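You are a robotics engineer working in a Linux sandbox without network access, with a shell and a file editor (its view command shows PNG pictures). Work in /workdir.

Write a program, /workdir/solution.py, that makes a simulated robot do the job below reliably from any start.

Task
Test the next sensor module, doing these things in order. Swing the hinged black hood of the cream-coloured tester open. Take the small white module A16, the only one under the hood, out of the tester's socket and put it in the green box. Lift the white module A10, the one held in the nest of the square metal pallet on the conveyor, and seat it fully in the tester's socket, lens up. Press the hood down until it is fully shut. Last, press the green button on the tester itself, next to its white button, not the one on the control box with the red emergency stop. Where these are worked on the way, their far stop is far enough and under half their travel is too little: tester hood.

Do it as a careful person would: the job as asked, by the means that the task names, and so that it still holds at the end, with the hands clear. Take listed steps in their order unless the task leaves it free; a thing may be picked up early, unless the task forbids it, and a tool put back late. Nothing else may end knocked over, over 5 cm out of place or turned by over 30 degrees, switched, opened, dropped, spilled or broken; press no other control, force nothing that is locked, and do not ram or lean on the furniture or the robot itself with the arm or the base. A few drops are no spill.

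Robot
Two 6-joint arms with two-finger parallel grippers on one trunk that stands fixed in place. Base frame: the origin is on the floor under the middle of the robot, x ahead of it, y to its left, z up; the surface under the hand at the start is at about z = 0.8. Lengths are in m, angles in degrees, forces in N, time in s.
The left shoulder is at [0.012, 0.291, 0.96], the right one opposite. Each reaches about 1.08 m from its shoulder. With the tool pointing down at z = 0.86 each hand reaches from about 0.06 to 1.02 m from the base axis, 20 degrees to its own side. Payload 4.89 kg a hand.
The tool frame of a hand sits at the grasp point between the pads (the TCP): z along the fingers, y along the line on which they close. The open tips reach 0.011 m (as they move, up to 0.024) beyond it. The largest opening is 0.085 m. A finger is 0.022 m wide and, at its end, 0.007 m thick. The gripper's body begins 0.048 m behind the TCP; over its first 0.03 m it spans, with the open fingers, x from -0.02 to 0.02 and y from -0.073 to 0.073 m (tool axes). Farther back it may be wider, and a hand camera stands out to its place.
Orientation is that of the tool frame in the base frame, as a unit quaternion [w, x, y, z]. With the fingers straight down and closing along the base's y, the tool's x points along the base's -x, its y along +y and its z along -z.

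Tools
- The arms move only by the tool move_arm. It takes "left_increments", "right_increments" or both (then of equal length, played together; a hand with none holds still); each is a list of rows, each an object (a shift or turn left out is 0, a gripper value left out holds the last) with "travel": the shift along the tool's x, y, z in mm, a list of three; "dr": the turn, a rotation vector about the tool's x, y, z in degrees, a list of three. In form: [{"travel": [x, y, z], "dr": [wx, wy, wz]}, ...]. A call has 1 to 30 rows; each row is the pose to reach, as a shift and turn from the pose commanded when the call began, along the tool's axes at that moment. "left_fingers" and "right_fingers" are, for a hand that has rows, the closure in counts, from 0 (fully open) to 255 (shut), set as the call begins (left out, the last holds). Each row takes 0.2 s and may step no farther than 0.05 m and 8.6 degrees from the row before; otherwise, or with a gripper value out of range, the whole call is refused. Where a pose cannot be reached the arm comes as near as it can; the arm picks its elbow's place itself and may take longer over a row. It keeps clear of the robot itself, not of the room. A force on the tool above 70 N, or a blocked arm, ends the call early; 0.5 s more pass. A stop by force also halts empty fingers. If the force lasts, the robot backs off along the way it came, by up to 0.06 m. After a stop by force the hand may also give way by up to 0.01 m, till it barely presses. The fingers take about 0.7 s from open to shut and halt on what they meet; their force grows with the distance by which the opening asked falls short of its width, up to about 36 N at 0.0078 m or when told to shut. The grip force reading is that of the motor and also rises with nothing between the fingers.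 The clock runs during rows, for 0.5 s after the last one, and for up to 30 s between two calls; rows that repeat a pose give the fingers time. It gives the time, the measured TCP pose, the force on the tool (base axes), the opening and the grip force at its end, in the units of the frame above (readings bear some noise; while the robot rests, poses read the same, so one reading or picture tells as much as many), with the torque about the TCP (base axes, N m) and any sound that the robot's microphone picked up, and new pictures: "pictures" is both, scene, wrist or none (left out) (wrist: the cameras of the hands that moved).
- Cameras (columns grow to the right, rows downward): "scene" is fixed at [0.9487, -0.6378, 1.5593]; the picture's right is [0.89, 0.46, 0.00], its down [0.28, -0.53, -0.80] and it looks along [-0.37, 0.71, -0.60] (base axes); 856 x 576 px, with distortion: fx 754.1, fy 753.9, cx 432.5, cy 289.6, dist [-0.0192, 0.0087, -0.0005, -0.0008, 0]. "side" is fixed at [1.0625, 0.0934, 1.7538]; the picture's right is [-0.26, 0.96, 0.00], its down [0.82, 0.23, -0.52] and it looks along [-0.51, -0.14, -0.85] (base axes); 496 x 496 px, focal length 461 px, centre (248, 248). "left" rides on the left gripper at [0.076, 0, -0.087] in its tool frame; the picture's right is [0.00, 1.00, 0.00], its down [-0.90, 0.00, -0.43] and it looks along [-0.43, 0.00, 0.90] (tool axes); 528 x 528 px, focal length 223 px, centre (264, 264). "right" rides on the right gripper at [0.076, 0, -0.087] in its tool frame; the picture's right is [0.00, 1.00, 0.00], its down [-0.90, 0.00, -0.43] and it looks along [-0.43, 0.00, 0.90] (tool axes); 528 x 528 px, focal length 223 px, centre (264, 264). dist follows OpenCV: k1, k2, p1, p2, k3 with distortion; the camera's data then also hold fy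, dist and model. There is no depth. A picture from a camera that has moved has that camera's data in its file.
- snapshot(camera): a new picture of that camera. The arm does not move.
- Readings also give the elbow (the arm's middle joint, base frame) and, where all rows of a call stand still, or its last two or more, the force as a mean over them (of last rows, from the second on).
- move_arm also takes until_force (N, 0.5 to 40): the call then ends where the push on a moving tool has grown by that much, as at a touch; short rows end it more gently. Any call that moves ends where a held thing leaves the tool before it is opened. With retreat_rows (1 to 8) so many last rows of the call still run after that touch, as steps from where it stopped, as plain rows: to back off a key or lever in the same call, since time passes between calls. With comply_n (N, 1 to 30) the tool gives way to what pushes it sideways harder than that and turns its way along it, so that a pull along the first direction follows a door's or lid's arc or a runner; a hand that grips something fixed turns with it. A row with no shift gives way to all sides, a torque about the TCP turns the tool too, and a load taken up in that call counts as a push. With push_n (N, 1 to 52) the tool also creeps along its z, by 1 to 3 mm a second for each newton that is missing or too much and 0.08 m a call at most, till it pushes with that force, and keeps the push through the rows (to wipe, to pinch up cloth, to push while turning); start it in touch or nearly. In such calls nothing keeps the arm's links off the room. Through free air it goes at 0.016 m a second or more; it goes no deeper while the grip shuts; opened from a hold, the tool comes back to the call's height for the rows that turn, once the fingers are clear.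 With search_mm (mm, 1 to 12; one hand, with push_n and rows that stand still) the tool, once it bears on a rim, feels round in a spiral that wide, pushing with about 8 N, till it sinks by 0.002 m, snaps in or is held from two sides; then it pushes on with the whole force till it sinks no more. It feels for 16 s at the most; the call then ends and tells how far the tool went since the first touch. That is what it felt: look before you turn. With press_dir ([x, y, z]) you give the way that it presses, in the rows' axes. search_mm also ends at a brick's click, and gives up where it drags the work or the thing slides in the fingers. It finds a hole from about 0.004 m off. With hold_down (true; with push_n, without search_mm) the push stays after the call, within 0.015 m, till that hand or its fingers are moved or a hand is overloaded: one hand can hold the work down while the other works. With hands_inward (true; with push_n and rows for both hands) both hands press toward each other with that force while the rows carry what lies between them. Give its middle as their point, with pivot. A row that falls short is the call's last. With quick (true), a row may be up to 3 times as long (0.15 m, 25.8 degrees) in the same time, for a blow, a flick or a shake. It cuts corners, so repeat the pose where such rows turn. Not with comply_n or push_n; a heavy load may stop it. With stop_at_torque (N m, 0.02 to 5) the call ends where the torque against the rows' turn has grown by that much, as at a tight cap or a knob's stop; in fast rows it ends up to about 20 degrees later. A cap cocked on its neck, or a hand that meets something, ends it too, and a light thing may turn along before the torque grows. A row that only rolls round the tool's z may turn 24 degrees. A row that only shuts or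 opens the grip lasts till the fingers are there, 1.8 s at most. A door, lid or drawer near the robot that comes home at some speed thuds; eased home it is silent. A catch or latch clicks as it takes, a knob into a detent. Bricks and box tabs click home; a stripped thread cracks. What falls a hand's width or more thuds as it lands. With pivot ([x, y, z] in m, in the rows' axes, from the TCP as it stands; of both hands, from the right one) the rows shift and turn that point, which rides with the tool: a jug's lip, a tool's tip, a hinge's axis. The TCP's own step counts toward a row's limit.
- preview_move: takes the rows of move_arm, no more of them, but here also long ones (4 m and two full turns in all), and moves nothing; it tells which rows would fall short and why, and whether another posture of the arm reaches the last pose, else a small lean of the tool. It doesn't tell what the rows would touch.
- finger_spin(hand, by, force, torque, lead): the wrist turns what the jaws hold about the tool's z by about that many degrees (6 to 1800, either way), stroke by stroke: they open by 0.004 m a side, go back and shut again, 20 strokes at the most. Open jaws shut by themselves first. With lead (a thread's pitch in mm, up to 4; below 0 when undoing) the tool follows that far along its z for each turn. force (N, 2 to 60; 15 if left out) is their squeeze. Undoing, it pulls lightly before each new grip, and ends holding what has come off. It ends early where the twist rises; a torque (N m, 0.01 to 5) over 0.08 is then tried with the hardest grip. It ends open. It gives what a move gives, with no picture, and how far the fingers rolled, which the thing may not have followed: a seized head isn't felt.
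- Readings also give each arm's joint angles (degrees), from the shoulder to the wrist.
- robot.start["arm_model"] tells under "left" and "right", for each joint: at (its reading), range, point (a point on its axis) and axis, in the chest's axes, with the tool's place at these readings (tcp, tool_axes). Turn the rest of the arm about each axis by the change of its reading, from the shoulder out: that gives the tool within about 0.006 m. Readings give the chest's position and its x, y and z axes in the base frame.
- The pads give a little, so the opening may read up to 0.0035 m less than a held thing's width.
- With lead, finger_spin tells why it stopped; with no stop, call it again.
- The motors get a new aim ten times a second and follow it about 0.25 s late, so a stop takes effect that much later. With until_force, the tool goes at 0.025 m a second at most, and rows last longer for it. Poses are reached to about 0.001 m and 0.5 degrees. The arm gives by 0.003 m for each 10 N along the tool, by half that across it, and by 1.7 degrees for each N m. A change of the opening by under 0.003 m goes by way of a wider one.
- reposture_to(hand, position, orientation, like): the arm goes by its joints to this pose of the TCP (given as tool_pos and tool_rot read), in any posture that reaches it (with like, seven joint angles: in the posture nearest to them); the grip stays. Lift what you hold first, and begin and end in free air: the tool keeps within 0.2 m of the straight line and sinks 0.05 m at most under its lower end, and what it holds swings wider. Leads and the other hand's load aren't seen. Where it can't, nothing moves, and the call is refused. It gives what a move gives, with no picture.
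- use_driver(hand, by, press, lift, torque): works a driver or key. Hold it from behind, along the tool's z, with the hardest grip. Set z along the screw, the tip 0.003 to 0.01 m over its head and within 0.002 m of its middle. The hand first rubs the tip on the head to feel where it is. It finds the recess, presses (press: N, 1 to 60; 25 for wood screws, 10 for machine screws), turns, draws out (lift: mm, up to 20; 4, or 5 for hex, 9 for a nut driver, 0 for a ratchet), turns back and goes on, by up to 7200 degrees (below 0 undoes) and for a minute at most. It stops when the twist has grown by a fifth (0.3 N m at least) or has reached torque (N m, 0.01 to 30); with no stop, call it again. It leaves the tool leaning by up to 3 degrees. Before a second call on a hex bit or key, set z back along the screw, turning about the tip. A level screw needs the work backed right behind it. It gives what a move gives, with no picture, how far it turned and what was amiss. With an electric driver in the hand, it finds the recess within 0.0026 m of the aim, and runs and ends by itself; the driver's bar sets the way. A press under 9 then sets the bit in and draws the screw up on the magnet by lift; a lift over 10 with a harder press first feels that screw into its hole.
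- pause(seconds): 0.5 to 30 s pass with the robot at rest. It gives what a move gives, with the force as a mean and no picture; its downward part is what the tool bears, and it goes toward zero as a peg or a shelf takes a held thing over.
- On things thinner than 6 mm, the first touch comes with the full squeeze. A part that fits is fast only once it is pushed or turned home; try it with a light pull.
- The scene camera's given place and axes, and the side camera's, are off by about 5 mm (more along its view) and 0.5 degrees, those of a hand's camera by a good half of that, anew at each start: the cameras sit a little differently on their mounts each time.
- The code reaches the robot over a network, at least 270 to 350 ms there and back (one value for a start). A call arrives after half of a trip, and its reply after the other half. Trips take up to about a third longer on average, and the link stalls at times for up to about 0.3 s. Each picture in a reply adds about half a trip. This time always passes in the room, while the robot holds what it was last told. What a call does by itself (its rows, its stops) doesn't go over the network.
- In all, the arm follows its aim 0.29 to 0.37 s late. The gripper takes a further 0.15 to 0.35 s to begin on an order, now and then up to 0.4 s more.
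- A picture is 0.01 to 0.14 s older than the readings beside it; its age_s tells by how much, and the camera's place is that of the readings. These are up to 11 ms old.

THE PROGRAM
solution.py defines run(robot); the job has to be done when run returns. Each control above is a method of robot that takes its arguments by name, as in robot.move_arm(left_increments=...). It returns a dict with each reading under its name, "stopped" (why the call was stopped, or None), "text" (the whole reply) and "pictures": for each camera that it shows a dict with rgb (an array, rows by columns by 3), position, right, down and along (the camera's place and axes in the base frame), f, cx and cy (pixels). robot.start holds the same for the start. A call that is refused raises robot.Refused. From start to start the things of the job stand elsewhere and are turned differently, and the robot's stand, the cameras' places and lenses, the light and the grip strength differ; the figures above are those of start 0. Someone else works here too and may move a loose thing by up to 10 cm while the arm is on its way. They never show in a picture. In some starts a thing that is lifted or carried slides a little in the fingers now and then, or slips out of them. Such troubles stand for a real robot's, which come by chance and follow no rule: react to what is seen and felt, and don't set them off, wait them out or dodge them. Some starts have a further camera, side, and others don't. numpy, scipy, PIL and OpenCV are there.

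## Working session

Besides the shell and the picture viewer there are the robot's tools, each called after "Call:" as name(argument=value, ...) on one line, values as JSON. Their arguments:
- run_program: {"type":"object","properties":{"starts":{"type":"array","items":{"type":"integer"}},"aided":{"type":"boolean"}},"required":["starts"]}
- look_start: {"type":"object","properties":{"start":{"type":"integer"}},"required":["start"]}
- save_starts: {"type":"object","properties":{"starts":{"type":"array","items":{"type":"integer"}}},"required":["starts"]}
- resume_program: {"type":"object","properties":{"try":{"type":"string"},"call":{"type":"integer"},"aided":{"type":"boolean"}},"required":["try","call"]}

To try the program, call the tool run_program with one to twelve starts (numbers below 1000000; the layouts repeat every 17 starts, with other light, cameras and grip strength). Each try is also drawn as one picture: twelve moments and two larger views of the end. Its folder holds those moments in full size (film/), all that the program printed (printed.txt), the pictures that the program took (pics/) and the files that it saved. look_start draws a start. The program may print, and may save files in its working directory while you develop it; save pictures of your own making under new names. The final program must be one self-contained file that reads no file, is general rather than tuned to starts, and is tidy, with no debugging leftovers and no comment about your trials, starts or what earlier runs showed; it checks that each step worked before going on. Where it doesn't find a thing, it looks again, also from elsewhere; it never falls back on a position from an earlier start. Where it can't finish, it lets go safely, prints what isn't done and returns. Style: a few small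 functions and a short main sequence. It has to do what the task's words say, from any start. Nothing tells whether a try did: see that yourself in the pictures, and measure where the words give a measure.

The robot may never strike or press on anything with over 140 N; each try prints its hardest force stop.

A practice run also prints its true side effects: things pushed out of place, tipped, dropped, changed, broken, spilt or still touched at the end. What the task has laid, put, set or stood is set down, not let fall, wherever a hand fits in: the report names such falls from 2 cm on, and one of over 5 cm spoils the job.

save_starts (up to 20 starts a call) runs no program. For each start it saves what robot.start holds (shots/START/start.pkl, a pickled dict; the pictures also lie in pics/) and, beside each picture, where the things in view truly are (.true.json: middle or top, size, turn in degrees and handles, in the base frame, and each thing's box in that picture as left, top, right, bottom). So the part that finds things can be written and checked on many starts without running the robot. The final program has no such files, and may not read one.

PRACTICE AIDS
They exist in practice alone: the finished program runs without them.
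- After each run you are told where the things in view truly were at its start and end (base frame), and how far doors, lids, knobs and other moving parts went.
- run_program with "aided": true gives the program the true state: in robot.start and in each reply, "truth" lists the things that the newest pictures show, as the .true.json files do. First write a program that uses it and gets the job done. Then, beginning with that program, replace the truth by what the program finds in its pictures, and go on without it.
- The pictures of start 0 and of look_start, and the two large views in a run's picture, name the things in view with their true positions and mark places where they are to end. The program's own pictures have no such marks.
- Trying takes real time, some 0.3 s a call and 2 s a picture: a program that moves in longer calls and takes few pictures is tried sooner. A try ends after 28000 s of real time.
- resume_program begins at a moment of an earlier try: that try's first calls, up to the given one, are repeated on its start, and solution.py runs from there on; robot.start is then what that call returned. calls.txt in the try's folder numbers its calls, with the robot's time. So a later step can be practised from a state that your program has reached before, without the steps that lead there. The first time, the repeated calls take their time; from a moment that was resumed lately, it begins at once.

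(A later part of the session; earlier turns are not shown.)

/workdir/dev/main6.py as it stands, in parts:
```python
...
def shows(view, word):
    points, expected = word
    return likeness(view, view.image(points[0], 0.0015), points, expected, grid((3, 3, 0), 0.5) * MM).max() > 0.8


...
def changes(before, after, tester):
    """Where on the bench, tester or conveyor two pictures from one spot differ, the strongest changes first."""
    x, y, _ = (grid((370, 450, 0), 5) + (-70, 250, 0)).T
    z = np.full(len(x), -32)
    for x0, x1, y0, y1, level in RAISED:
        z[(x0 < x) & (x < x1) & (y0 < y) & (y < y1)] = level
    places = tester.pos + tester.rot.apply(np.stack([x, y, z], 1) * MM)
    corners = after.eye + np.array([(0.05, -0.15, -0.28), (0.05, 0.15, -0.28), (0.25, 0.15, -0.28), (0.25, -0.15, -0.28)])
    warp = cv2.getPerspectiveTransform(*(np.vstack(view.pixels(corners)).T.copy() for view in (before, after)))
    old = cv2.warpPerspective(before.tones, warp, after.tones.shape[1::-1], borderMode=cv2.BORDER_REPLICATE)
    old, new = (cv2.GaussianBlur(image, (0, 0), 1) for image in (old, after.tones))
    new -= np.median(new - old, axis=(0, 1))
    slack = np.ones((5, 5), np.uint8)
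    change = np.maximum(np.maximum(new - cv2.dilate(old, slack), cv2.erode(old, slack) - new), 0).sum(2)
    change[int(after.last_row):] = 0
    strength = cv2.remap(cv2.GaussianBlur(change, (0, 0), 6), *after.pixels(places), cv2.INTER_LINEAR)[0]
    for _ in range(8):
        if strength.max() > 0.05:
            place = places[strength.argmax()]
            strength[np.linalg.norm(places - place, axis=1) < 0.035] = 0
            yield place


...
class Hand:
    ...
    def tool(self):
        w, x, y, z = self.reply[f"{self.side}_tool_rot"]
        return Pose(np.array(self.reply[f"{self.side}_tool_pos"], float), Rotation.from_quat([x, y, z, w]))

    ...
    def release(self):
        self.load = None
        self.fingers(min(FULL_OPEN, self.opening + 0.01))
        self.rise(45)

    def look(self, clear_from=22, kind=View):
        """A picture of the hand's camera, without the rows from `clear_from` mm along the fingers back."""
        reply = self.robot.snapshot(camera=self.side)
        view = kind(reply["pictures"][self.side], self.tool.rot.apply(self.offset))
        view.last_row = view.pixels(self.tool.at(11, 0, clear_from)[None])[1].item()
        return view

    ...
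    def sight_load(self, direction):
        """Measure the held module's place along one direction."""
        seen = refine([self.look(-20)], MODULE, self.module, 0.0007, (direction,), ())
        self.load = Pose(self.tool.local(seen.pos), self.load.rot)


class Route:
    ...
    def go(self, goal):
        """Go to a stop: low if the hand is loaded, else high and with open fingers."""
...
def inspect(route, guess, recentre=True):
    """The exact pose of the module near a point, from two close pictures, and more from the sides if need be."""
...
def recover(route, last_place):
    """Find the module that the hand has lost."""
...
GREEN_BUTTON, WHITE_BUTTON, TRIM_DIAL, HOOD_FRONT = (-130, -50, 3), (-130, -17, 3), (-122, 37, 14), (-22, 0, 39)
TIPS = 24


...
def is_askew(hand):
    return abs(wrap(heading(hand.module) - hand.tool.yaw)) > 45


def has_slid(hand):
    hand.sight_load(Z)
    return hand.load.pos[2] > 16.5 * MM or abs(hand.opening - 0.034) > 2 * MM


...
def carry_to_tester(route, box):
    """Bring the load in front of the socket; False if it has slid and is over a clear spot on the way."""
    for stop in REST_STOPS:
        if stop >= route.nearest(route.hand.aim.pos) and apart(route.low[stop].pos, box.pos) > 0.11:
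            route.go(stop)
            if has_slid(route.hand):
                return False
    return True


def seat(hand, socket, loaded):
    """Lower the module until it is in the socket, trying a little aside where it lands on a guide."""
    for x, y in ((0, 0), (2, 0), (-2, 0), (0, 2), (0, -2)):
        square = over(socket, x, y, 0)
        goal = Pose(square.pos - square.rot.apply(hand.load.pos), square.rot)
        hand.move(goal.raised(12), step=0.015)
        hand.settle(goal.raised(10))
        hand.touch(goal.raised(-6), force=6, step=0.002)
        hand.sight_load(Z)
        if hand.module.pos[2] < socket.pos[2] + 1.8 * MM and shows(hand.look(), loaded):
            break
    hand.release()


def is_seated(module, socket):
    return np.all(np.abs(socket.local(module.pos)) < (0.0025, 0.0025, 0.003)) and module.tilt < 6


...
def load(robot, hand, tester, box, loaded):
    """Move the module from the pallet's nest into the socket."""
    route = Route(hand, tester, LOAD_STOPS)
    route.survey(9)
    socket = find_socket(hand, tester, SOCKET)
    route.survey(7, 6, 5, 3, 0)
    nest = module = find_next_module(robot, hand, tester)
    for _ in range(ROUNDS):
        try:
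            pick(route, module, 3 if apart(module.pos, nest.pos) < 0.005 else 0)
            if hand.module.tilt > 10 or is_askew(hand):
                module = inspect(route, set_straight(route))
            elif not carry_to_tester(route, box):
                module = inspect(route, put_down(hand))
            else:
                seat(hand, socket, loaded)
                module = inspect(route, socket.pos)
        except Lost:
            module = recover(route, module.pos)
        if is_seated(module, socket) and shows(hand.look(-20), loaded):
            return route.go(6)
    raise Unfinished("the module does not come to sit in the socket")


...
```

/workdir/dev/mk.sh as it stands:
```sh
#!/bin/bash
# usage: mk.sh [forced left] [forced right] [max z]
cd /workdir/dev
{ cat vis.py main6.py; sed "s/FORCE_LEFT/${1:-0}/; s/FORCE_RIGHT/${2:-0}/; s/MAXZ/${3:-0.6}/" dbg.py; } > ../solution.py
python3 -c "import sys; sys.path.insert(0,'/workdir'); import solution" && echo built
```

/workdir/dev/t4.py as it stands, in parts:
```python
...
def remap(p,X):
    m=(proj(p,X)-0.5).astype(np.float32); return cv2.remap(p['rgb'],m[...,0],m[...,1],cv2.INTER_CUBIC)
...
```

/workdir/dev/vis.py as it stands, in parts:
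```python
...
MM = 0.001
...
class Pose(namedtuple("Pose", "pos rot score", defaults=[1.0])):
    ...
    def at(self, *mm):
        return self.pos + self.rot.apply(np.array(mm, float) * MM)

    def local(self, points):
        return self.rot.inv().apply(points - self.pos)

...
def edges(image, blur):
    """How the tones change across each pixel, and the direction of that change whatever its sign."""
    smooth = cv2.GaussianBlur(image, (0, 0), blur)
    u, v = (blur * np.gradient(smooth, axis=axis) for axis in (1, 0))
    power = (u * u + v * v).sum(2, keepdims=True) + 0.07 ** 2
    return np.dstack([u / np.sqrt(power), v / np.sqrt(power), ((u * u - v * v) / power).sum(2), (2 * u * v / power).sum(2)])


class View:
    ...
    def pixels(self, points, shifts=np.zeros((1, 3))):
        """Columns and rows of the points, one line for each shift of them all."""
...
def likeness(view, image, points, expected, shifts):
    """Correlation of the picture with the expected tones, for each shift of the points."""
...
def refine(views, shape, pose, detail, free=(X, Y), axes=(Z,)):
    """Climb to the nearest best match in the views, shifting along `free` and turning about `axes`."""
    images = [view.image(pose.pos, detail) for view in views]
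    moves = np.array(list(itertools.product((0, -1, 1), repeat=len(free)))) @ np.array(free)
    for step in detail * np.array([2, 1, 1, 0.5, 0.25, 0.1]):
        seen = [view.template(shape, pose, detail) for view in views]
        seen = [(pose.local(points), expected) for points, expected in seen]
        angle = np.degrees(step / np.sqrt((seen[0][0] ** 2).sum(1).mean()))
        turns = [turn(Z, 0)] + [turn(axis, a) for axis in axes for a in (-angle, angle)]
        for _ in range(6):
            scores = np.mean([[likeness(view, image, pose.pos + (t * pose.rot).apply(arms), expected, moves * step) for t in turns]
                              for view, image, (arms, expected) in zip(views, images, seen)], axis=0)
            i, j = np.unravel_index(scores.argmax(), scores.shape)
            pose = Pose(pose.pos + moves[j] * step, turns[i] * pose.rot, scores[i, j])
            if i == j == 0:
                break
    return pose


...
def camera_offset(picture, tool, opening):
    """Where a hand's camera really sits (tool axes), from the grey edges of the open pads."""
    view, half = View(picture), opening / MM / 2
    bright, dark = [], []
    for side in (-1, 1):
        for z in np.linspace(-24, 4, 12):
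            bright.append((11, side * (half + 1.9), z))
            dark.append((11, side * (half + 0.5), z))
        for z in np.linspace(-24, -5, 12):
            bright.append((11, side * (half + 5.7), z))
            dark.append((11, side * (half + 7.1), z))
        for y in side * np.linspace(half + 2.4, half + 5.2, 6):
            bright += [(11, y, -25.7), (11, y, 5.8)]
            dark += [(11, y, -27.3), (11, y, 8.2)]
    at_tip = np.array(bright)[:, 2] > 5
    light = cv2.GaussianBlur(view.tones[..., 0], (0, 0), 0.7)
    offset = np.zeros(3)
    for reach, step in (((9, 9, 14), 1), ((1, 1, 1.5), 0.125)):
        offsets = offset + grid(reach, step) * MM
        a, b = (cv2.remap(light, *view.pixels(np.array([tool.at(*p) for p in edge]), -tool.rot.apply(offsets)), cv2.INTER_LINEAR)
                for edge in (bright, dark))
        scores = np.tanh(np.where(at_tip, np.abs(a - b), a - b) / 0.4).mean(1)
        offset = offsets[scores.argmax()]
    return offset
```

```bash
cd /workdir/dev; python3 - <<'EOF'
s=open('main6.py').read()
def rep(a,b):
    global s
    assert s.count(a)==1,(s.count(a),a)
    s=s.replace(a,b)
rep('''def has_slid(hand):
    hand.sight_load(Z)
    return hand.load.pos[2] > 16.5 * MM or abs(hand.opening - 0.034) > 2 * MM
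''','''def needs_new_grip(hand):
    """Whether the load has slid in the fingers, or is not held squarely."""
    hand.sight_load(Z)
    return hand.load.pos[2] > 16.5 * MM or abs(hand.opening - 0.034) > 2 * MM or hand.module.tilt > LEVEL
''')
rep('''False if it has slid and is over a clear spot on the way."""''','''False if it needs a new grip and is over a clear spot on the way."""''')
rep("if has_slid(route.hand):","if needs_new_grip(route.hand):")
rep('''TIPS = 24
''','''TIPS = 24  # mm from the grasp point to the ends of the shut fingers
LEVEL = 7  # degrees of tilt up to which a module counts as level
''')
rep('''    """Lower the module until it is in the socket, trying a little aside where it lands on a guide."""
    for x, y in ((0, 0), (2, 0), (-2, 0), (0, 2), (0, -2)):
''','''    """Lower the load into the socket, a little aside where it lands on a guide, and let go; True if it went in."""
    heights = []
    for x, y in ((0, 0), (2, 0), (-2, 0), (0, 2), (0, -2), (0, 0)):
''')
rep('''        if hand.module.pos[2] < socket.pos[2] + 1.8 * MM and shows(hand.look(), loaded):
            break
    hand.release()
''','''        heights.append(socket.local(hand.module.pos)[2] / MM)
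        went_in = heights[-1] < max(1.8, max(heights) - 2.5) and shows(hand.look(), loaded)
        if went_in:
            break
    hand.release()
    return went_in
''')
rep("and module.tilt < 6","and module.tilt < LEVEL")
rep("if hand.module.tilt > 10 or is_askew(hand):","if hand.module.tilt > 2 * LEVEL or is_askew(hand):")
rep('''                seat(hand, socket, loaded)
                module = inspect(route, socket.pos)
        except Lost:
            module = recover(route, module.pos)
        if is_seated(module, socket) and shows(hand.look(-20), loaded):
            return route.go(6)
''','''                went_in = seat(hand, socket, loaded)
                module = inspect(route, socket.pos)
                if went_in and is_seated(module, socket):
                    return route.go(6)
        except Lost:
            module = recover(route, module.pos)
''')
rep('''    corners = after.eye + np.array([(0.05, -0.15, -0.28), (0.05, 0.15, -0.28), (0.25, 0.15, -0.28), (0.25, -0.15, -0.28)])
''','''    corners = after.eye + np.array(list(itertools.product((0.05, 0.25), (-0.15, 0.15), (-0.28,))))
''')
open('main6.py','w').write(s)

s=open('vis.py').read()
rep('''    return np.dstack([u / np.sqrt(power), v / np.sqrt(power), ((u * u - v * v) / power).sum(2), (2 * u * v / power).sum(2)])
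''','''    u, v = u / np.sqrt(power), v / np.sqrt(power)
    return np.dstack([u, v, (u * u - v * v).sum(2), (2 * u * v).sum(2)])
''')
rep('''            scores = np.mean([[likeness(view, image, pose.pos + (t * pose.rot).apply(arms), expected, moves * step) for t in turns]
                              for view, image, (arms, expected) in zip(views, images, seen)], axis=0)
''','''            scores = np.mean([[likeness(view, image, pose.pos + (t * pose.rot).apply(arms), expected, moves * step)
                               for t in turns] for view, image, (arms, expected) in zip(views, images, seen)], axis=0)
''')
rep('''        a, b = (cv2.remap(light, *view.pixels(np.array([tool.at(*p) for p in edge]), -tool.rot.apply(offsets)), cv2.INTER_LINEAR)
                for edge in (bright, dark))
''','''        a, b = (cv2.remap(light, *view.pixels(edge, -tool.rot.apply(offsets)), cv2.INTER_LINEAR) for edge in sides)
''')
rep('''    at_tip = np.array(bright)[:, 2] > 5
''','''    sides = [np.array([tool.at(*point) for point in edge]) for edge in (bright, dark)]
    at_tip = np.array(bright)[:, 2] > 5
''')
s='''"""Tests the next sensor module: opens the hood, swaps the modules, shuts the hood and starts the test.

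Things are found by matching simple shapes to the pictures. The right hand works the tester and
unloads it; the left hand fetches the next module from the conveyor.
"""
'''+s
open('vis.py','w').write(s)
EOF
cat vis.py main6.py | awk 'length>120{print NR": "length": "$0}'; cat vis.py main6.py | wc -l; ./mk.sh 2 1 0.6
```

```text
934
built
```

Call:
run_program(starts=[34,41,42,43,44,45,46,47], aided=true)

```text
start 34: the program ran to its end; ended at 474 s after 186 calls; force stops 0; side effects: none; picture: runs/020_start34/film.png
truly, at the start (base frame, m): tester hood middle [0.668, -0.105, 0.868], turned to -0.0 degrees (shut 0.0, open 105.0); green pass box middle [0.39, -0.015, 0.817], turned -10.0 degrees; sensor module middle [0.889, 0.268, 0.963], turned -90.0 degrees; tester socket top [0.672, -0.105, 0.844], turned -90.0 degrees; test button middle [0.542, -0.155, 0.843], slid to -0.0 (shut 0.0, open 0.003); emergency stop button middle [0.56, -0.372, 0.881], slid to 0.0 (shut 0.0, open 0.007); feed button middle [0.544, -0.305, 0.855], slid to -0.0 (shut 0.0, open 0.003); return button middle [0.544, -0.252, 0.855], slid to -0.0 (shut 0.0, open 0.003); nest switch middle [0.595, -0.25, 0.861], turned to 0.0 degrees (shut 0.0, open 90.0); main switch middle [0.65, -0.372, 0.862], turned to 90.0 degrees (shut 0.0, open 90.0); sensor module middle [0.567, 0.131, 0.819], turned -88.0 degrees; sensor module middle [0.568, 0.077, 0.819], turned -88.0 degrees; store button middle [0.542, -0.122, 0.843], slid to -0.0 (shut 0.0, open 0.003); sensor module middle [0.569, 0.023, 0.819], turned -88.0 degrees; sensor module middle [0.621, 0.133, 0.819], turned -88.0 degrees; black module tray middle [0.595, 0.078, 0.807], turned -88.0 degrees
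truly, at the end (base frame, m): tester hood middle [0.668, -0.105, 0.868], turned to -0.0 degrees (shut 0.0, open 105.0); sensor module middle [0.391, -0.015, 0.818], turned -90.0 degrees; green pass box middle [0.39, -0.015, 0.817], turned -10.0 degrees; sensor module middle [0.671, -0.105, 0.858], turned -90.0 degrees; tester socket top [0.672, -0.105, 0.844], turned -90.0 degrees; test button middle [0.542, -0.155, 0.843], slid to -0.0 (shut 0.0, open 0.003); emergency stop button middle [0.56, -0.372, 0.881], slid to 0.0 (shut 0.0, open 0.007); feed button middle [0.544, -0.305, 0.855], slid to -0.0 (shut 0.0, open 0.003); main switch middle [0.65, -0.372, 0.862], turned to 90.0 degrees (shut 0.0, open 90.0); return button middle [0.544, -0.252, 0.855], slid to -0.0 (shut 0.0, open 0.003); nest switch middle [0.595, -0.25, 0.861], turned to 0.0 degrees (shut 0.0, open 90.0); sensor module middle [0.567, 0.131, 0.819], turned -88.0 degrees; sensor module middle [0.568, 0.077, 0.819], turned -88.0 degrees; sensor module middle [0.621, 0.133, 0.819], turned -88.0 degrees; red reject box middle [0.584, -0.575, 0.817], turned -93.0 degrees; black module tray middle [0.595, 0.078, 0.807], turned -88.0 degrees
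truly, parts that move: tester hood turns from 0 (shut) to 105 (open) degrees: -0 at the start, -0 to 105 on the way, -0 at the end; test button slides from 0 (shut) to 3 (open) mm: -0 at the start, -0 to 2.6 on the way, -0 at the end; emergency stop button slides from 0 (shut) to 7 (open) mm: 0 at the start, 0 to 0 on the way, 0 at the end; feed button slides from 0 (shut) to 3 (open) mm: -0 at the start, -0 to -0 on the way, -0 at the end; return button slides from 0 (shut) to 3 (open) mm: -0 at the start, -0 to -0 on the way, -0 at the end; nest switch turns from 0 (shut) to 90 (open) degrees: 0 at the start, 0 to 0 on the way, 0 at the end; main switch turns from 0 (shut) to 90 (open) degrees: 90 at the start, 90 to 90 on the way, 90 at the end; store button slides from 0 (shut) to 3 (open) mm: -0 at the start, -0 to -0 on the way, -0 at the end
The job is done.

start 41: the program ran to its end; ended at 458 s after 143 calls; force stops 0; side effects: none; picture: runs/020_start41/film.png
truly, at the start (base frame, m): tester hood middle [0.618, -0.005, 0.868], turned to -0.0 degrees (shut 0.0, open 105.0); green pass box middle [0.273, 0.058, 0.817], turned -109.0 degrees; sensor module middle [0.839, 0.368, 0.963], turned -90.0 degrees; tester socket top [0.622, -0.005, 0.844], turned -90.0 degrees; test button middle [0.492, -0.055, 0.843], slid to -0.0 (shut 0.0, open 0.003); nest switch middle [0.545, -0.15, 0.861], turned to 0.0 degrees (shut 0.0, open 90.0); return button middle [0.494, -0.152, 0.855], slid to -0.0 (shut 0.0, open 0.003); emergency stop button middle [0.51, -0.272, 0.881], slid to 0.0 (shut 0.0, open 0.007); feed button middle [0.494, -0.205, 0.855], slid to -0.0 (shut 0.0, open 0.003); main switch middle [0.6, -0.272, 0.862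], turned to 90.0 degrees (shut 0.0, open 90.0); store button middle [0.492, -0.022, 0.843], slid to -0.0 (shut 0.0, open 0.003); trim dial middle [0.5, 0.032, 0.849], turned to 0.0 degrees (shut -90.0, open 90.0); sensor module middle [0.517, 0.231, 0.819], turned -88.0 degrees; sensor module middle [0.518, 0.177, 0.819], turned -88.0 degrees; sensor module middle [0.519, 0.123, 0.819], turned -88.0 degrees; sensor module middle [0.571, 0.233, 0.819], turned -88.0 degrees
truly, at the end (base frame, m): tester hood middle [0.696, -0.005, 0.879], turned to 105.0 degrees (shut 0.0, open 105.0); sensor module middle [0.275, 0.058, 0.821], turned 180.0 degrees; green pass box middle [0.273, 0.058, 0.817], turned -109.0 degrees; sensor module middle [0.615, 0.522, 0.811], turned -167.0 degrees; tester socket top [0.622, -0.005, 0.844], turned -90.0 degrees; test button middle [0.492, -0.055, 0.843], slid to -0.0 (shut 0.0, open 0.003); sensor module middle [0.566, 0.513, 0.819], turned -92.0 degrees; sensor module middle [0.57, 0.568, 0.819], turned -93.0 degrees; blue module tray middle [0.54, 0.515, 0.807], turned -93.0 degrees; emergency stop button middle [0.51, -0.272, 0.881], slid to 0.0 (shut 0.0, open 0.007); hex key middle [0.62, 0.67, 0.802], turned -78.0 degrees; lens sleeve middle [0.502, 0.656, 0.815], turned -90.0 degrees; lens sleeve middle [0.528, 0.685, 0.815], turned -90.0 degrees; feed button middle [0.494, -0.205, 0.855], slid to -0.0 (shut 0.0, open 0.003); main switch middle [0.6, -0.272, 0.862], turned to 90.0 degrees (shut 0.0, open 90.0); sleeve dish middle [0.515, 0.685, 0.808], turned -86.0 degrees
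truly, parts that move: tester hood turns from 0 (shut) to 105 (open) degrees: -0 at the start, -0 to 105 on the way, 105 at the end; test button slides from 0 (shut) to 3 (open) mm: -0 at the start, -0 to -0 on the way, -0 at the end; nest switch turns from 0 (shut) to 90 (open) degrees: 0 at the start, 0 to 0 on the way, 0 at the end; return button slides from 0 (shut) to 3 (open) mm: -0 at the start, -0 to -0 on the way, -0 at the end; emergency stop button slides from 0 (shut) to 7 (open) mm: 0 at the start, 0 to 0 on the way, 0 at the end; feed button slides from 0 (shut) to 3 (open) mm: -0 at the start, -0 to -0 on the way, -0 at the end; main switch turns from 0 (shut) to 90 (open) degrees: 90 at the start, 90 to 90 on the way, 90 at the end; store button slides from 0 (shut) to 3 (open) mm: -0 at the start, -0 to -0 on the way, -0 at the end
Stopped: the arm does not get to its goal. Not done: seat A10, shut the hood, press the green button.

start 42: the program ran to its end; ended at 331 s after 136 calls; force stops 0; side effects: none; picture: runs/020_start42/film.png
truly, at the start (base frame, m): tester hood middle [0.618, -0.005, 0.868], turned to -0.0 degrees (shut 0.0, open 105.0); green pass box middle [0.242, 0.018, 0.817], turned -86.0 degrees; sensor module middle [0.839, 0.368, 0.963], turned -90.0 degrees; tester socket top [0.622, -0.005, 0.844], turned -90.0 degrees; test button middle [0.492, -0.055, 0.843], slid to -0.0 (shut 0.0, open 0.003); emergency stop button middle [0.51, -0.272, 0.881], slid to 0.0 (shut 0.0, open 0.007); main switch middle [0.6, -0.272, 0.862], turned to 90.0 degrees (shut 0.0, open 90.0); feed button middle [0.494, -0.205, 0.855], slid to -0.0 (shut 0.0, open 0.003); nest switch middle [0.545, -0.15, 0.861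], turned to 0.0 degrees (shut 0.0, open 90.0); return button middle [0.494, -0.152, 0.855], slid to -0.0 (shut 0.0, open 0.003); trim dial middle [0.5, 0.032, 0.849], turned to 0.0 degrees (shut -90.0, open 90.0); red reject box middle [0.534, -0.475, 0.817], turned -93.0 degrees; sensor module middle [0.518, 0.177, 0.819], turned -89.0 degrees; store button middle [0.492, -0.022, 0.843], slid to -0.0 (shut 0.0, open 0.003); sensor module middle [0.517, 0.231, 0.819], turned -89.0 degrees; sensor module middle [0.519, 0.123, 0.819], turned -89.0 degrees
truly, at the end (base frame, m): tester hood middle [0.618, -0.005, 0.868], turned to -0.0 degrees (shut 0.0, open 105.0); sensor module middle [0.244, 0.018, 0.818], turned -90.0 degrees; green pass box middle [0.242, 0.018, 0.817], turned -86.0 degrees; sensor module middle [0.622, -0.004, 0.858], turned -90.0 degrees; tester socket top [0.622, -0.005, 0.844], turned -90.0 degrees; test button middle [0.492, -0.055, 0.843], slid to -0.0 (shut 0.0, open 0.003); emergency stop button middle [0.51, -0.272, 0.881], slid to 0.0 (shut 0.0, open 0.007); feed button middle [0.494, -0.205, 0.855], slid to -0.0 (shut 0.0, open 0.003); main switch middle [0.6, -0.272, 0.862], turned to 90.0 degrees (shut 0.0, open 90.0); return button middle [0.494, -0.152, 0.855], slid to -0.0 (shut 0.0, open 0.003); nest switch middle [0.545, -0.15, 0.861], turned to 0.0 degrees (shut 0.0, open 90.0); sensor module middle [0.517, 0.231, 0.819], turned -89.0 degrees; sensor module middle [0.518, 0.177, 0.819], turned -89.0 degrees; sensor module middle [0.571, 0.233, 0.819], turned -89.0 degrees; red reject box middle [0.534, -0.475, 0.817], turned -93.0 degrees; black module tray middle [0.545, 0.178, 0.807], turned -89.0 degrees
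truly, parts that move: tester hood turns from 0 (shut) to 105 (open) degrees: -0 at the start, -0 to 105 on the way, -0 at the end; test button slides from 0 (shut) to 3 (open) mm: -0 at the start, -0 to 2.7 on the way, -0 at the end; emergency stop button slides from 0 (shut) to 7 (open) mm: 0 at the start, 0 to 0 on the way, 0 at the end; main switch turns from 0 (shut) to 90 (open) degrees: 90 at the start, 90 to 90 on the way, 90 at the end; feed button slides from 0 (shut) to 3 (open) mm: -0 at the start, -0 to -0 on the way, -0 at the end; nest switch turns from 0 (shut) to 90 (open) degrees: 0 at the start, 0 to 0 on the way, 0 at the end; return button slides from 0 (shut) to 3 (open) mm: -0 at the start, -0 to -0 on the way, -0 at the end; trim dial turns from -90 (shut) to 90 (open) degrees: 0 at the start, 0 to 0 on the way, 0 at the end
The job is done.

start 43: the program ran to its end; ended at 420 s after 126 calls; force stops 0; side effects: none; picture: runs/020_start43/film.png
truly, at the start (base frame, m): tester hood middle [0.618, -0.055, 0.868], turned to -0.0 degrees (shut 0.0, open 105.0); green pass box middle [0.345, 0.027, 0.817], turned -68.0 degrees; sensor module middle [0.839, 0.318, 0.963], turned -90.0 degrees; tester socket top [0.622, -0.055, 0.844], turned -90.0 degrees; test button middle [0.492, -0.105, 0.843], slid to -0.0 (shut 0.0, open 0.003); emergency stop button middle [0.51, -0.322, 0.881], slid to 0.0 (shut 0.0, open 0.007); nest switch middle [0.545, -0.2, 0.861], turned to 0.0 degrees (shut 0.0, open 90.0); return button middle [0.494, -0.202, 0.855], slid to -0.0 (shut 0.0, open 0.003); feed button middle [0.494, -0.255, 0.855], slid to -0.0 (shut 0.0, open 0.003); sensor module middle [0.517, 0.181, 0.819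], turned -89.0 degrees; sensor module middle [0.518, 0.127, 0.819], turned -89.0 degrees; main switch middle [0.6, -0.322, 0.862], turned to 90.0 degrees (shut 0.0, open 90.0); sensor module middle [0.571, 0.183, 0.819], turned -89.0 degrees; sensor module middle [0.519, 0.073, 0.819], turned -89.0 degrees; black module tray middle [0.545, 0.128, 0.807], turned -89.0 degrees; trim dial middle [0.5, -0.018, 0.849], turned to 0.0 degrees (shut -90.0, open 90.0)
truly, at the end (base frame, m): tester hood middle [0.696, -0.055, 0.879], turned to 105.0 degrees (shut 0.0, open 105.0); sensor module middle [0.346, 0.028, 0.818], turned -90.0 degrees; green pass box middle [0.345, 0.027, 0.817], turned -68.0 degrees; sensor module middle [0.807, 0.343, 0.978], turned -126.0 degrees; tester socket top [0.622, -0.055, 0.844], turned -90.0 degrees; test button middle [0.492, -0.105, 0.843], slid to -0.0 (shut 0.0, open 0.003); worn lens sleeve middle [0.891, 0.334, 0.949], turned -90.0 degrees; emergency stop button middle [0.51, -0.322, 0.881], slid to 0.0 (shut 0.0, open 0.007); nest jaw middle [0.846, 0.287, 0.943], slid to 0.0049 (shut 0.0, open 0.006); workpiece pallet middle [0.871, 0.322, 0.926], turned -90.0 degrees; opener finger middle [0.924, 0.273, 0.99], slid to 0.008 (shut 0.0, open 0.008); feed button middle [0.494, -0.255, 0.855], slid to -0.0 (shut 0.0, open 0.003); main switch middle [0.6, -0.322, 0.862], turned to 90.0 degrees (shut 0.0, open 90.0); pallet stopper middle [0.838, 0.322, 0.881], slid to -0.0 (shut 0.0, open 0.012); return button middle [0.494, -0.202, 0.855], slid to -0.0 (shut 0.0, open 0.003); nest switch middle [0.545, -0.2, 0.861], turned to 0.0 degrees (shut 0.0, open 90.0)
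truly, parts that move: tester hood turns from 0 (shut) to 105 (open) degrees: -0 at the start, -0 to 105 on the way, 105 at the end; test button slides from 0 (shut) to 3 (open) mm: -0 at the start, -0 to -0 on the way, -0 at the end; emergency stop button slides from 0 (shut) to 7 (open) mm: 0 at the start, 0 to 0 on the way, 0 at the end; nest switch turns from 0 (shut) to 90 (open) degrees: 0 at the start, 0 to 0 on the way, 0 at the end; return button slides from 0 (shut) to 3 (open) mm: -0 at the start, -0 to -0 on the way, -0 at the end; feed button slides from 0 (shut) to 3 (open) mm: -0 at the start, -0 to -0 on the way, -0 at the end; main switch turns from 0 (shut) to 90 (open) degrees: 90 at the start, 90 to 90 on the way, 90 at the end; trim dial turns from -90 (shut) to 90 (open) degrees: 0 at the start, 0 to 0 on the way, 0 at the end
Stopped: the module is lost, or lies where the arm cannot get at it. Not done: seat A10, shut the hood, press the green button.

start 44: the program ran to its end; ended at 533 s after 191 calls; force stops 0; side effects: none; picture: runs/020_start44/film.png
truly, at the start (base frame, m): tester hood middle [0.618, -0.055, 0.868], turned to -0.0 degrees (shut 0.0, open 105.0); green pass box middle [0.391, 0.062, 0.817], turned 150.0 degrees; sensor module middle [0.839, 0.318, 0.963], turned -90.0 degrees; tester socket top [0.622, -0.055, 0.844], turned -90.0 degrees; test button middle [0.492, -0.105, 0.843], slid to -0.0 (shut 0.0, open 0.003); emergency stop button middle [0.51, -0.322, 0.881], slid to 0.0 (shut 0.0, open 0.007); nest switch middle [0.545, -0.2, 0.861], turned to 0.0 degrees (shut 0.0, open 90.0); feed button middle [0.494, -0.255, 0.855], slid to -0.0 (shut 0.0, open 0.003); return button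 middle [0.494, -0.202, 0.855], slid to -0.0 (shut 0.0, open 0.003); main switch middle [0.6, -0.322, 0.862], turned to 90.0 degrees (shut 0.0, open 90.0); sensor module middle [0.517, 0.181, 0.819], turned -89.0 degrees; sensor module middle [0.518, 0.127, 0.819], turned -89.0 degrees; sensor module middle [0.571, 0.183, 0.819], turned -89.0 degrees; store button middle [0.492, -0.072, 0.843], slid to -0.0 (shut 0.0, open 0.003); sensor module middle [0.519, 0.073, 0.819], turned -89.0 degrees; black module tray middle [0.545, 0.128, 0.807], turned -89.0 degrees
truly, at the end (base frame, m): tester hood middle [0.618, -0.055, 0.868], turned to -0.0 degrees (shut 0.0, open 105.0); sensor module middle [0.392, 0.062, 0.818], turned -90.0 degrees; green pass box middle [0.391, 0.062, 0.817], turned 150.0 degrees; sensor module middle [0.622, -0.056, 0.858], turned -90.0 degrees; tester socket top [0.622, -0.055, 0.844], turned -90.0 degrees; test button middle [0.492, -0.105, 0.843], slid to -0.0 (shut 0.0, open 0.003); emergency stop button middle [0.51, -0.322, 0.881], slid to 0.0 (shut 0.0, open 0.007); feed button middle [0.494, -0.255, 0.855], slid to -0.0 (shut 0.0, open 0.003); main switch middle [0.6, -0.322, 0.862], turned to 90.0 degrees (shut 0.0, open 90.0); return button middle [0.494, -0.202, 0.855], slid to -0.0 (shut 0.0, open 0.003); nest switch middle [0.545, -0.2, 0.861], turned to 0.0 degrees (shut 0.0, open 90.0); sensor module middle [0.517, 0.181, 0.819], turned -89.0 degrees; sensor module middle [0.518, 0.127, 0.819], turned -89.0 degrees; sensor module middle [0.571, 0.183, 0.819], turned -89.0 degrees; red reject box middle [0.534, -0.525, 0.817], turned -93.0 degrees; black module tray middle [0.545, 0.128, 0.807], turned -89.0 degrees
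truly, parts that move: tester hood turns from 0 (shut) to 105 (open) degrees: -0 at the start, -0 to 105 on the way, -0 at the end; test button slides from 0 (shut) to 3 (open) mm: -0 at the start, -0 to 2.6 on the way, -0 at the end; emergency stop button slides from 0 (shut) to 7 (open) mm: 0 at the start, 0 to 0 on the way, 0 at the end; nest switch turns from 0 (shut) to 90 (open) degrees: 0 at the start, 0 to 0 on the way, 0 at the end; feed button slides from 0 (shut) to 3 (open) mm: -0 at the start, -0 to -0 on the way, -0 at the end; return button slides from 0 (shut) to 3 (open) mm: -0 at the start, -0 to -0 on the way, -0 at the end; main switch turns from 0 (shut) to 90 (open) degrees: 90 at the start, 90 to 90 on the way, 90 at the end; store button slides from 0 (shut) to 3 (open) mm: -0 at the start, -0 to -0 on the way, -0 at the end
The job is done.

start 45: the program ran to its end; ended at 537 s after 202 calls; force stops 0; side effects: none; picture: runs/020_start45/film.png
truly, at the start (base frame, m): tester hood middle [0.618, -0.055, 0.868], turned to -0.0 degrees (shut 0.0, open 105.0); green pass box middle [0.26, -0.022, 0.817], turned -171.0 degrees; sensor module middle [0.839, 0.318, 0.963], turned -90.0 degrees; tester socket top [0.622, -0.055, 0.844], turned -90.0 degrees; test button middle [0.492, -0.105, 0.843], slid to -0.0 (shut 0.0, open 0.003); emergency stop button middle [0.51, -0.322, 0.881], slid to 0.0 (shut 0.0, open 0.007); feed button middle [0.494, -0.255, 0.855], slid to -0.0 (shut 0.0, open 0.003); return button middle [0.494, -0.202, 0.855], slid to -0.0 (shut 0.0, open 0.003); nest switch middle [0.545, -0.2, 0.861], turned to 0.0 degrees (shut 0.0, open 90.0); main switch middle [0.6, -0.322, 0.862],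 turned to 90.0 degrees (shut 0.0, open 90.0); sensor module middle [0.517, 0.181, 0.819], turned -89.0 degrees; sensor module middle [0.518, 0.127, 0.819], turned -89.0 degrees; sensor module middle [0.571, 0.183, 0.819], turned -89.0 degrees; sensor module middle [0.519, 0.073, 0.819], turned -89.0 degrees; black module tray middle [0.545, 0.128, 0.807], turned -89.0 degrees; trim dial middle [0.5, -0.018, 0.849], turned to 0.0 degrees (shut -90.0, open 90.0)
truly, at the end (base frame, m): tester hood middle [0.618, -0.055, 0.868], turned to -0.0 degrees (shut 0.0, open 105.0); sensor module middle [0.262, -0.022, 0.818], turned -90.0 degrees; green pass box middle [0.26, -0.022, 0.817], turned -171.0 degrees; sensor module middle [0.622, -0.054, 0.858], turned -90.0 degrees; tester socket top [0.622, -0.055, 0.844], turned -90.0 degrees; test button middle [0.492, -0.105, 0.843], slid to -0.0 (shut 0.0, open 0.003); emergency stop button middle [0.51, -0.322, 0.881], slid to 0.0 (shut 0.0, open 0.007); feed button middle [0.494, -0.255, 0.855], slid to -0.0 (shut 0.0, open 0.003); main switch middle [0.6, -0.322, 0.862], turned to 90.0 degrees (shut 0.0, open 90.0); return button middle [0.494, -0.202, 0.855], slid to -0.0 (shut 0.0, open 0.003); nest switch middle [0.545, -0.2, 0.861], turned to 0.0 degrees (shut 0.0, open 90.0); sensor module middle [0.517, 0.181, 0.819], turned -89.0 degrees; sensor module middle [0.518, 0.127, 0.819], turned -89.0 degrees; sensor module middle [0.571, 0.183, 0.819], turned -89.0 degrees; red reject box middle [0.534, -0.525, 0.817], turned -93.0 degrees; black module tray middle [0.545, 0.128, 0.807], turned -89.0 degrees
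truly, parts that move: tester hood turns from 0 (shut) to 105 (open) degrees: -0 at the start, -0 to 105 on the way, -0 at the end; test button slides from 0 (shut) to 3 (open) mm: -0 at the start, -0 to 2.6 on the way, -0 at the end; emergency stop button slides from 0 (shut) to 7 (open) mm: 0 at the start, 0 to 0 on the way, 0 at the end; feed button slides from 0 (shut) to 3 (open) mm: -0 at the start, -0 to -0 on the way, -0 at the end; return button slides from 0 (shut) to 3 (open) mm: -0 at the start, -0 to -0 on the way, -0 at the end; nest switch turns from 0 (shut) to 90 (open) degrees: 0 at the start, 0 to 0 on the way, 0 at the end; main switch turns from 0 (shut) to 90 (open) degrees: 90 at the start, 90 to 90 on the way, 90 at the end; trim dial turns from -90 (shut) to 90 (open) degrees: 0 at the start, 0 to 0 on the way, 0 at the end
The job is done.

start 46: the program ran to its end; ended at 451 s after 175 calls; force stops 0; side effects: none; picture: runs/020_start46/film.png
truly, at the start (base frame, m): tester hood middle [0.618, -0.055, 0.868], turned to -0.0 degrees (shut 0.0, open 105.0); green pass box middle [0.312, -0.067, 0.817], turned 95.0 degrees; sensor module middle [0.839, 0.318, 0.963], turned -90.0 degrees; tester socket top [0.622, -0.055, 0.844], turned -90.0 degrees; test button middle [0.492, -0.105, 0.843], slid to -0.0 (shut 0.0, open 0.003); emergency stop button middle [0.51, -0.322, 0.881], slid to 0.0 (shut 0.0, open 0.007); main switch middle [0.6, -0.322, 0.862], turned to 90.0 degrees (shut 0.0, open 90.0); feed button middle [0.494, -0.255, 0.855], slid to -0.0 (shut 0.0, open 0.003); nest switch middle [0.545, -0.2, 0.861], turned to 0.0 degrees (shut 0.0, open 90.0); return button middle [0.494, -0.202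, 0.855], slid to -0.0 (shut 0.0, open 0.003); trim dial middle [0.5, -0.018, 0.849], turned to 0.0 degrees (shut -90.0, open 90.0); sensor module middle [0.518, 0.127, 0.819], turned -89.0 degrees; red reject box middle [0.534, -0.525, 0.817], turned -93.0 degrees; sensor module middle [0.519, 0.073, 0.819], turned -89.0 degrees; store button middle [0.492, -0.072, 0.843], slid to -0.0 (shut 0.0, open 0.003); sensor module middle [0.517, 0.181, 0.819], turned -89.0 degrees
truly, at the end (base frame, m): tester hood middle [0.618, -0.055, 0.868], turned to -0.0 degrees (shut 0.0, open 105.0); sensor module middle [0.312, -0.067, 0.818], turned -90.0 degrees; green pass box middle [0.312, -0.067, 0.817], turned 95.0 degrees; sensor module middle [0.623, -0.056, 0.858], turned -90.0 degrees; tester socket top [0.622, -0.055, 0.844], turned -90.0 degrees; test button middle [0.492, -0.105, 0.843], slid to -0.0 (shut 0.0, open 0.003); emergency stop button middle [0.51, -0.322, 0.881], slid to 0.0 (shut 0.0, open 0.007); feed button middle [0.494, -0.255, 0.855], slid to -0.0 (shut 0.0, open 0.003); main switch middle [0.6, -0.322, 0.862], turned to 90.0 degrees (shut 0.0, open 90.0); return button middle [0.494, -0.202, 0.855], slid to -0.0 (shut 0.0, open 0.003); nest switch middle [0.545, -0.2, 0.861], turned to 0.0 degrees (shut 0.0, open 90.0); sensor module middle [0.517, 0.181, 0.819], turned -89.0 degrees; sensor module middle [0.518, 0.127, 0.819], turned -89.0 degrees; sensor module middle [0.571, 0.183, 0.819], turned -89.0 degrees; red reject box middle [0.534, -0.525, 0.817], turned -93.0 degrees; black module tray middle [0.545, 0.128, 0.807], turned -89.0 degrees
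truly, parts that move: tester hood turns from 0 (shut) to 105 (open) degrees: -0 at the start, -0 to 105 on the way, -0 at the end; test button slides from 0 (shut) to 3 (open) mm: -0 at the start, -0 to 2.7 on the way, -0 at the end; emergency stop button slides from 0 (shut) to 7 (open) mm: 0 at the start, 0 to 0 on the way, 0 at the end; main switch turns from 0 (shut) to 90 (open) degrees: 90 at the start, 90 to 90 on the way, 90 at the end; feed button slides from 0 (shut) to 3 (open) mm: -0 at the start, -0 to -0 on the way, -0 at the end; nest switch turns from 0 (shut) to 90 (open) degrees: 0 at the start, 0 to 0 on the way, 0 at the end; return button slides from 0 (shut) to 3 (open) mm: -0 at the start, -0 to -0 on the way, -0 at the end; trim dial turns from -90 (shut) to 90 (open) degrees: 0 at the start, 0 to 0 on the way, 0 at the end
The job is done.

start 47: the program ran to its end; ended at 297 s after 67 calls; force stops 0; side effects: none; picture: runs/020_start47/film.png
truly, at the start (base frame, m): tester hood middle [0.618, -0.005, 0.868], turned to -0.0 degrees (shut 0.0, open 105.0); green pass box middle [0.378, 0.023, 0.817], turned 92.0 degrees; sensor module middle [0.839, 0.368, 0.963], turned -90.0 degrees; tester socket top [0.622, -0.005, 0.844], turned -90.0 degrees; test button middle [0.492, -0.055, 0.843], slid to -0.0 (shut 0.0, open 0.003); emergency stop button middle [0.51, -0.272, 0.881], slid to 0.0 (shut 0.0, open 0.007); main switch middle [0.6, -0.272, 0.862], turned to 90.0 degrees (shut 0.0, open 90.0); nest switch middle [0.545, -0.15, 0.861], turned to 0.0 degrees (shut 0.0, open 90.0); feed button middle [0.494, -0.205, 0.855], slid to -0.0 (shut 0.0, open 0.003); return button middle [0.494, -0.152,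 0.855], slid to -0.0 (shut 0.0, open 0.003); store button middle [0.492, -0.022, 0.843], slid to -0.0 (shut 0.0, open 0.003); sensor module middle [0.517, 0.231, 0.819], turned -89.0 degrees; sensor module middle [0.518, 0.177, 0.819], turned -89.0 degrees; trim dial middle [0.5, 0.032, 0.849], turned to 0.0 degrees (shut -90.0, open 90.0); sensor module middle [0.519, 0.123, 0.819], turned -89.0 degrees; sensor module middle [0.571, 0.233, 0.819], turned -89.0 degrees
truly, at the end (base frame, m): tester hood middle [0.696, -0.005, 0.879], turned to 105.0 degrees (shut 0.0, open 105.0); sensor module middle [0.45, -0.007, 0.814], turned -88.0 degrees; green pass box middle [0.378, 0.023, 0.817], turned 92.0 degrees; sensor module middle [0.839, 0.368, 0.963], turned -90.0 degrees; tester socket top [0.622, -0.005, 0.844], turned -90.0 degrees; test button middle [0.492, -0.055, 0.843], slid to -0.0 (shut 0.0, open 0.003); trim dial middle [0.5, 0.032, 0.849], turned to 0.0 degrees (shut -90.0, open 90.0); store button middle [0.492, -0.022, 0.843], slid to -0.0 (shut 0.0, open 0.003); sensor module middle [0.519, 0.123, 0.819], turned -89.0 degrees; nest switch middle [0.545, -0.15, 0.861], turned to 0.0 degrees (shut 0.0, open 90.0); black module tray middle [0.545, 0.178, 0.807], turned -89.0 degrees; sensor module middle [0.518, 0.177, 0.819], turned -89.0 degrees; return button middle [0.494, -0.152, 0.855], slid to -0.0 (shut 0.0, open 0.003); sensor module middle [0.571, 0.233, 0.819], turned -89.0 degrees; sensor module middle [0.517, 0.231, 0.819], turned -89.0 degrees; feed button middle [0.494, -0.205, 0.855], slid to -0.0 (shut 0.0, open 0.003)
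truly, parts that move: tester hood turns from 0 (shut) to 105 (open) degrees: -0 at the start, -0 to 105 on the way, 105 at the end; test button slides from 0 (shut) to 3 (open) mm: -0 at the start, -0 to -0 on the way, -0 at the end; emergency stop button slides from 0 (shut) to 7 (open) mm: 0 at the start, 0 to 0 on the way, 0 at the end; main switch turns from 0 (shut) to 90 (open) degrees: 90 at the start, 90 to 90 on the way, 90 at the end; nest switch turns from 0 (shut) to 90 (open) degrees: 0 at the start, 0 to 0 on the way, 0 at the end; feed button slides from 0 (shut) to 3 (open) mm: -0 at the start, -0 to -0 on the way, -0 at the end; return button slides from 0 (shut) to 3 (open) mm: -0 at the start, -0 to -0 on the way, -0 at the end; store button slides from 0 (shut) to 3 (open) mm: -0 at the start, -0 to -0 on the way, -0 at the end
Stopped: the module is lost, or lies where the arm cannot get at it. Not done: put A16 in the green box, seat A10, shut the hood, press the green button.
```

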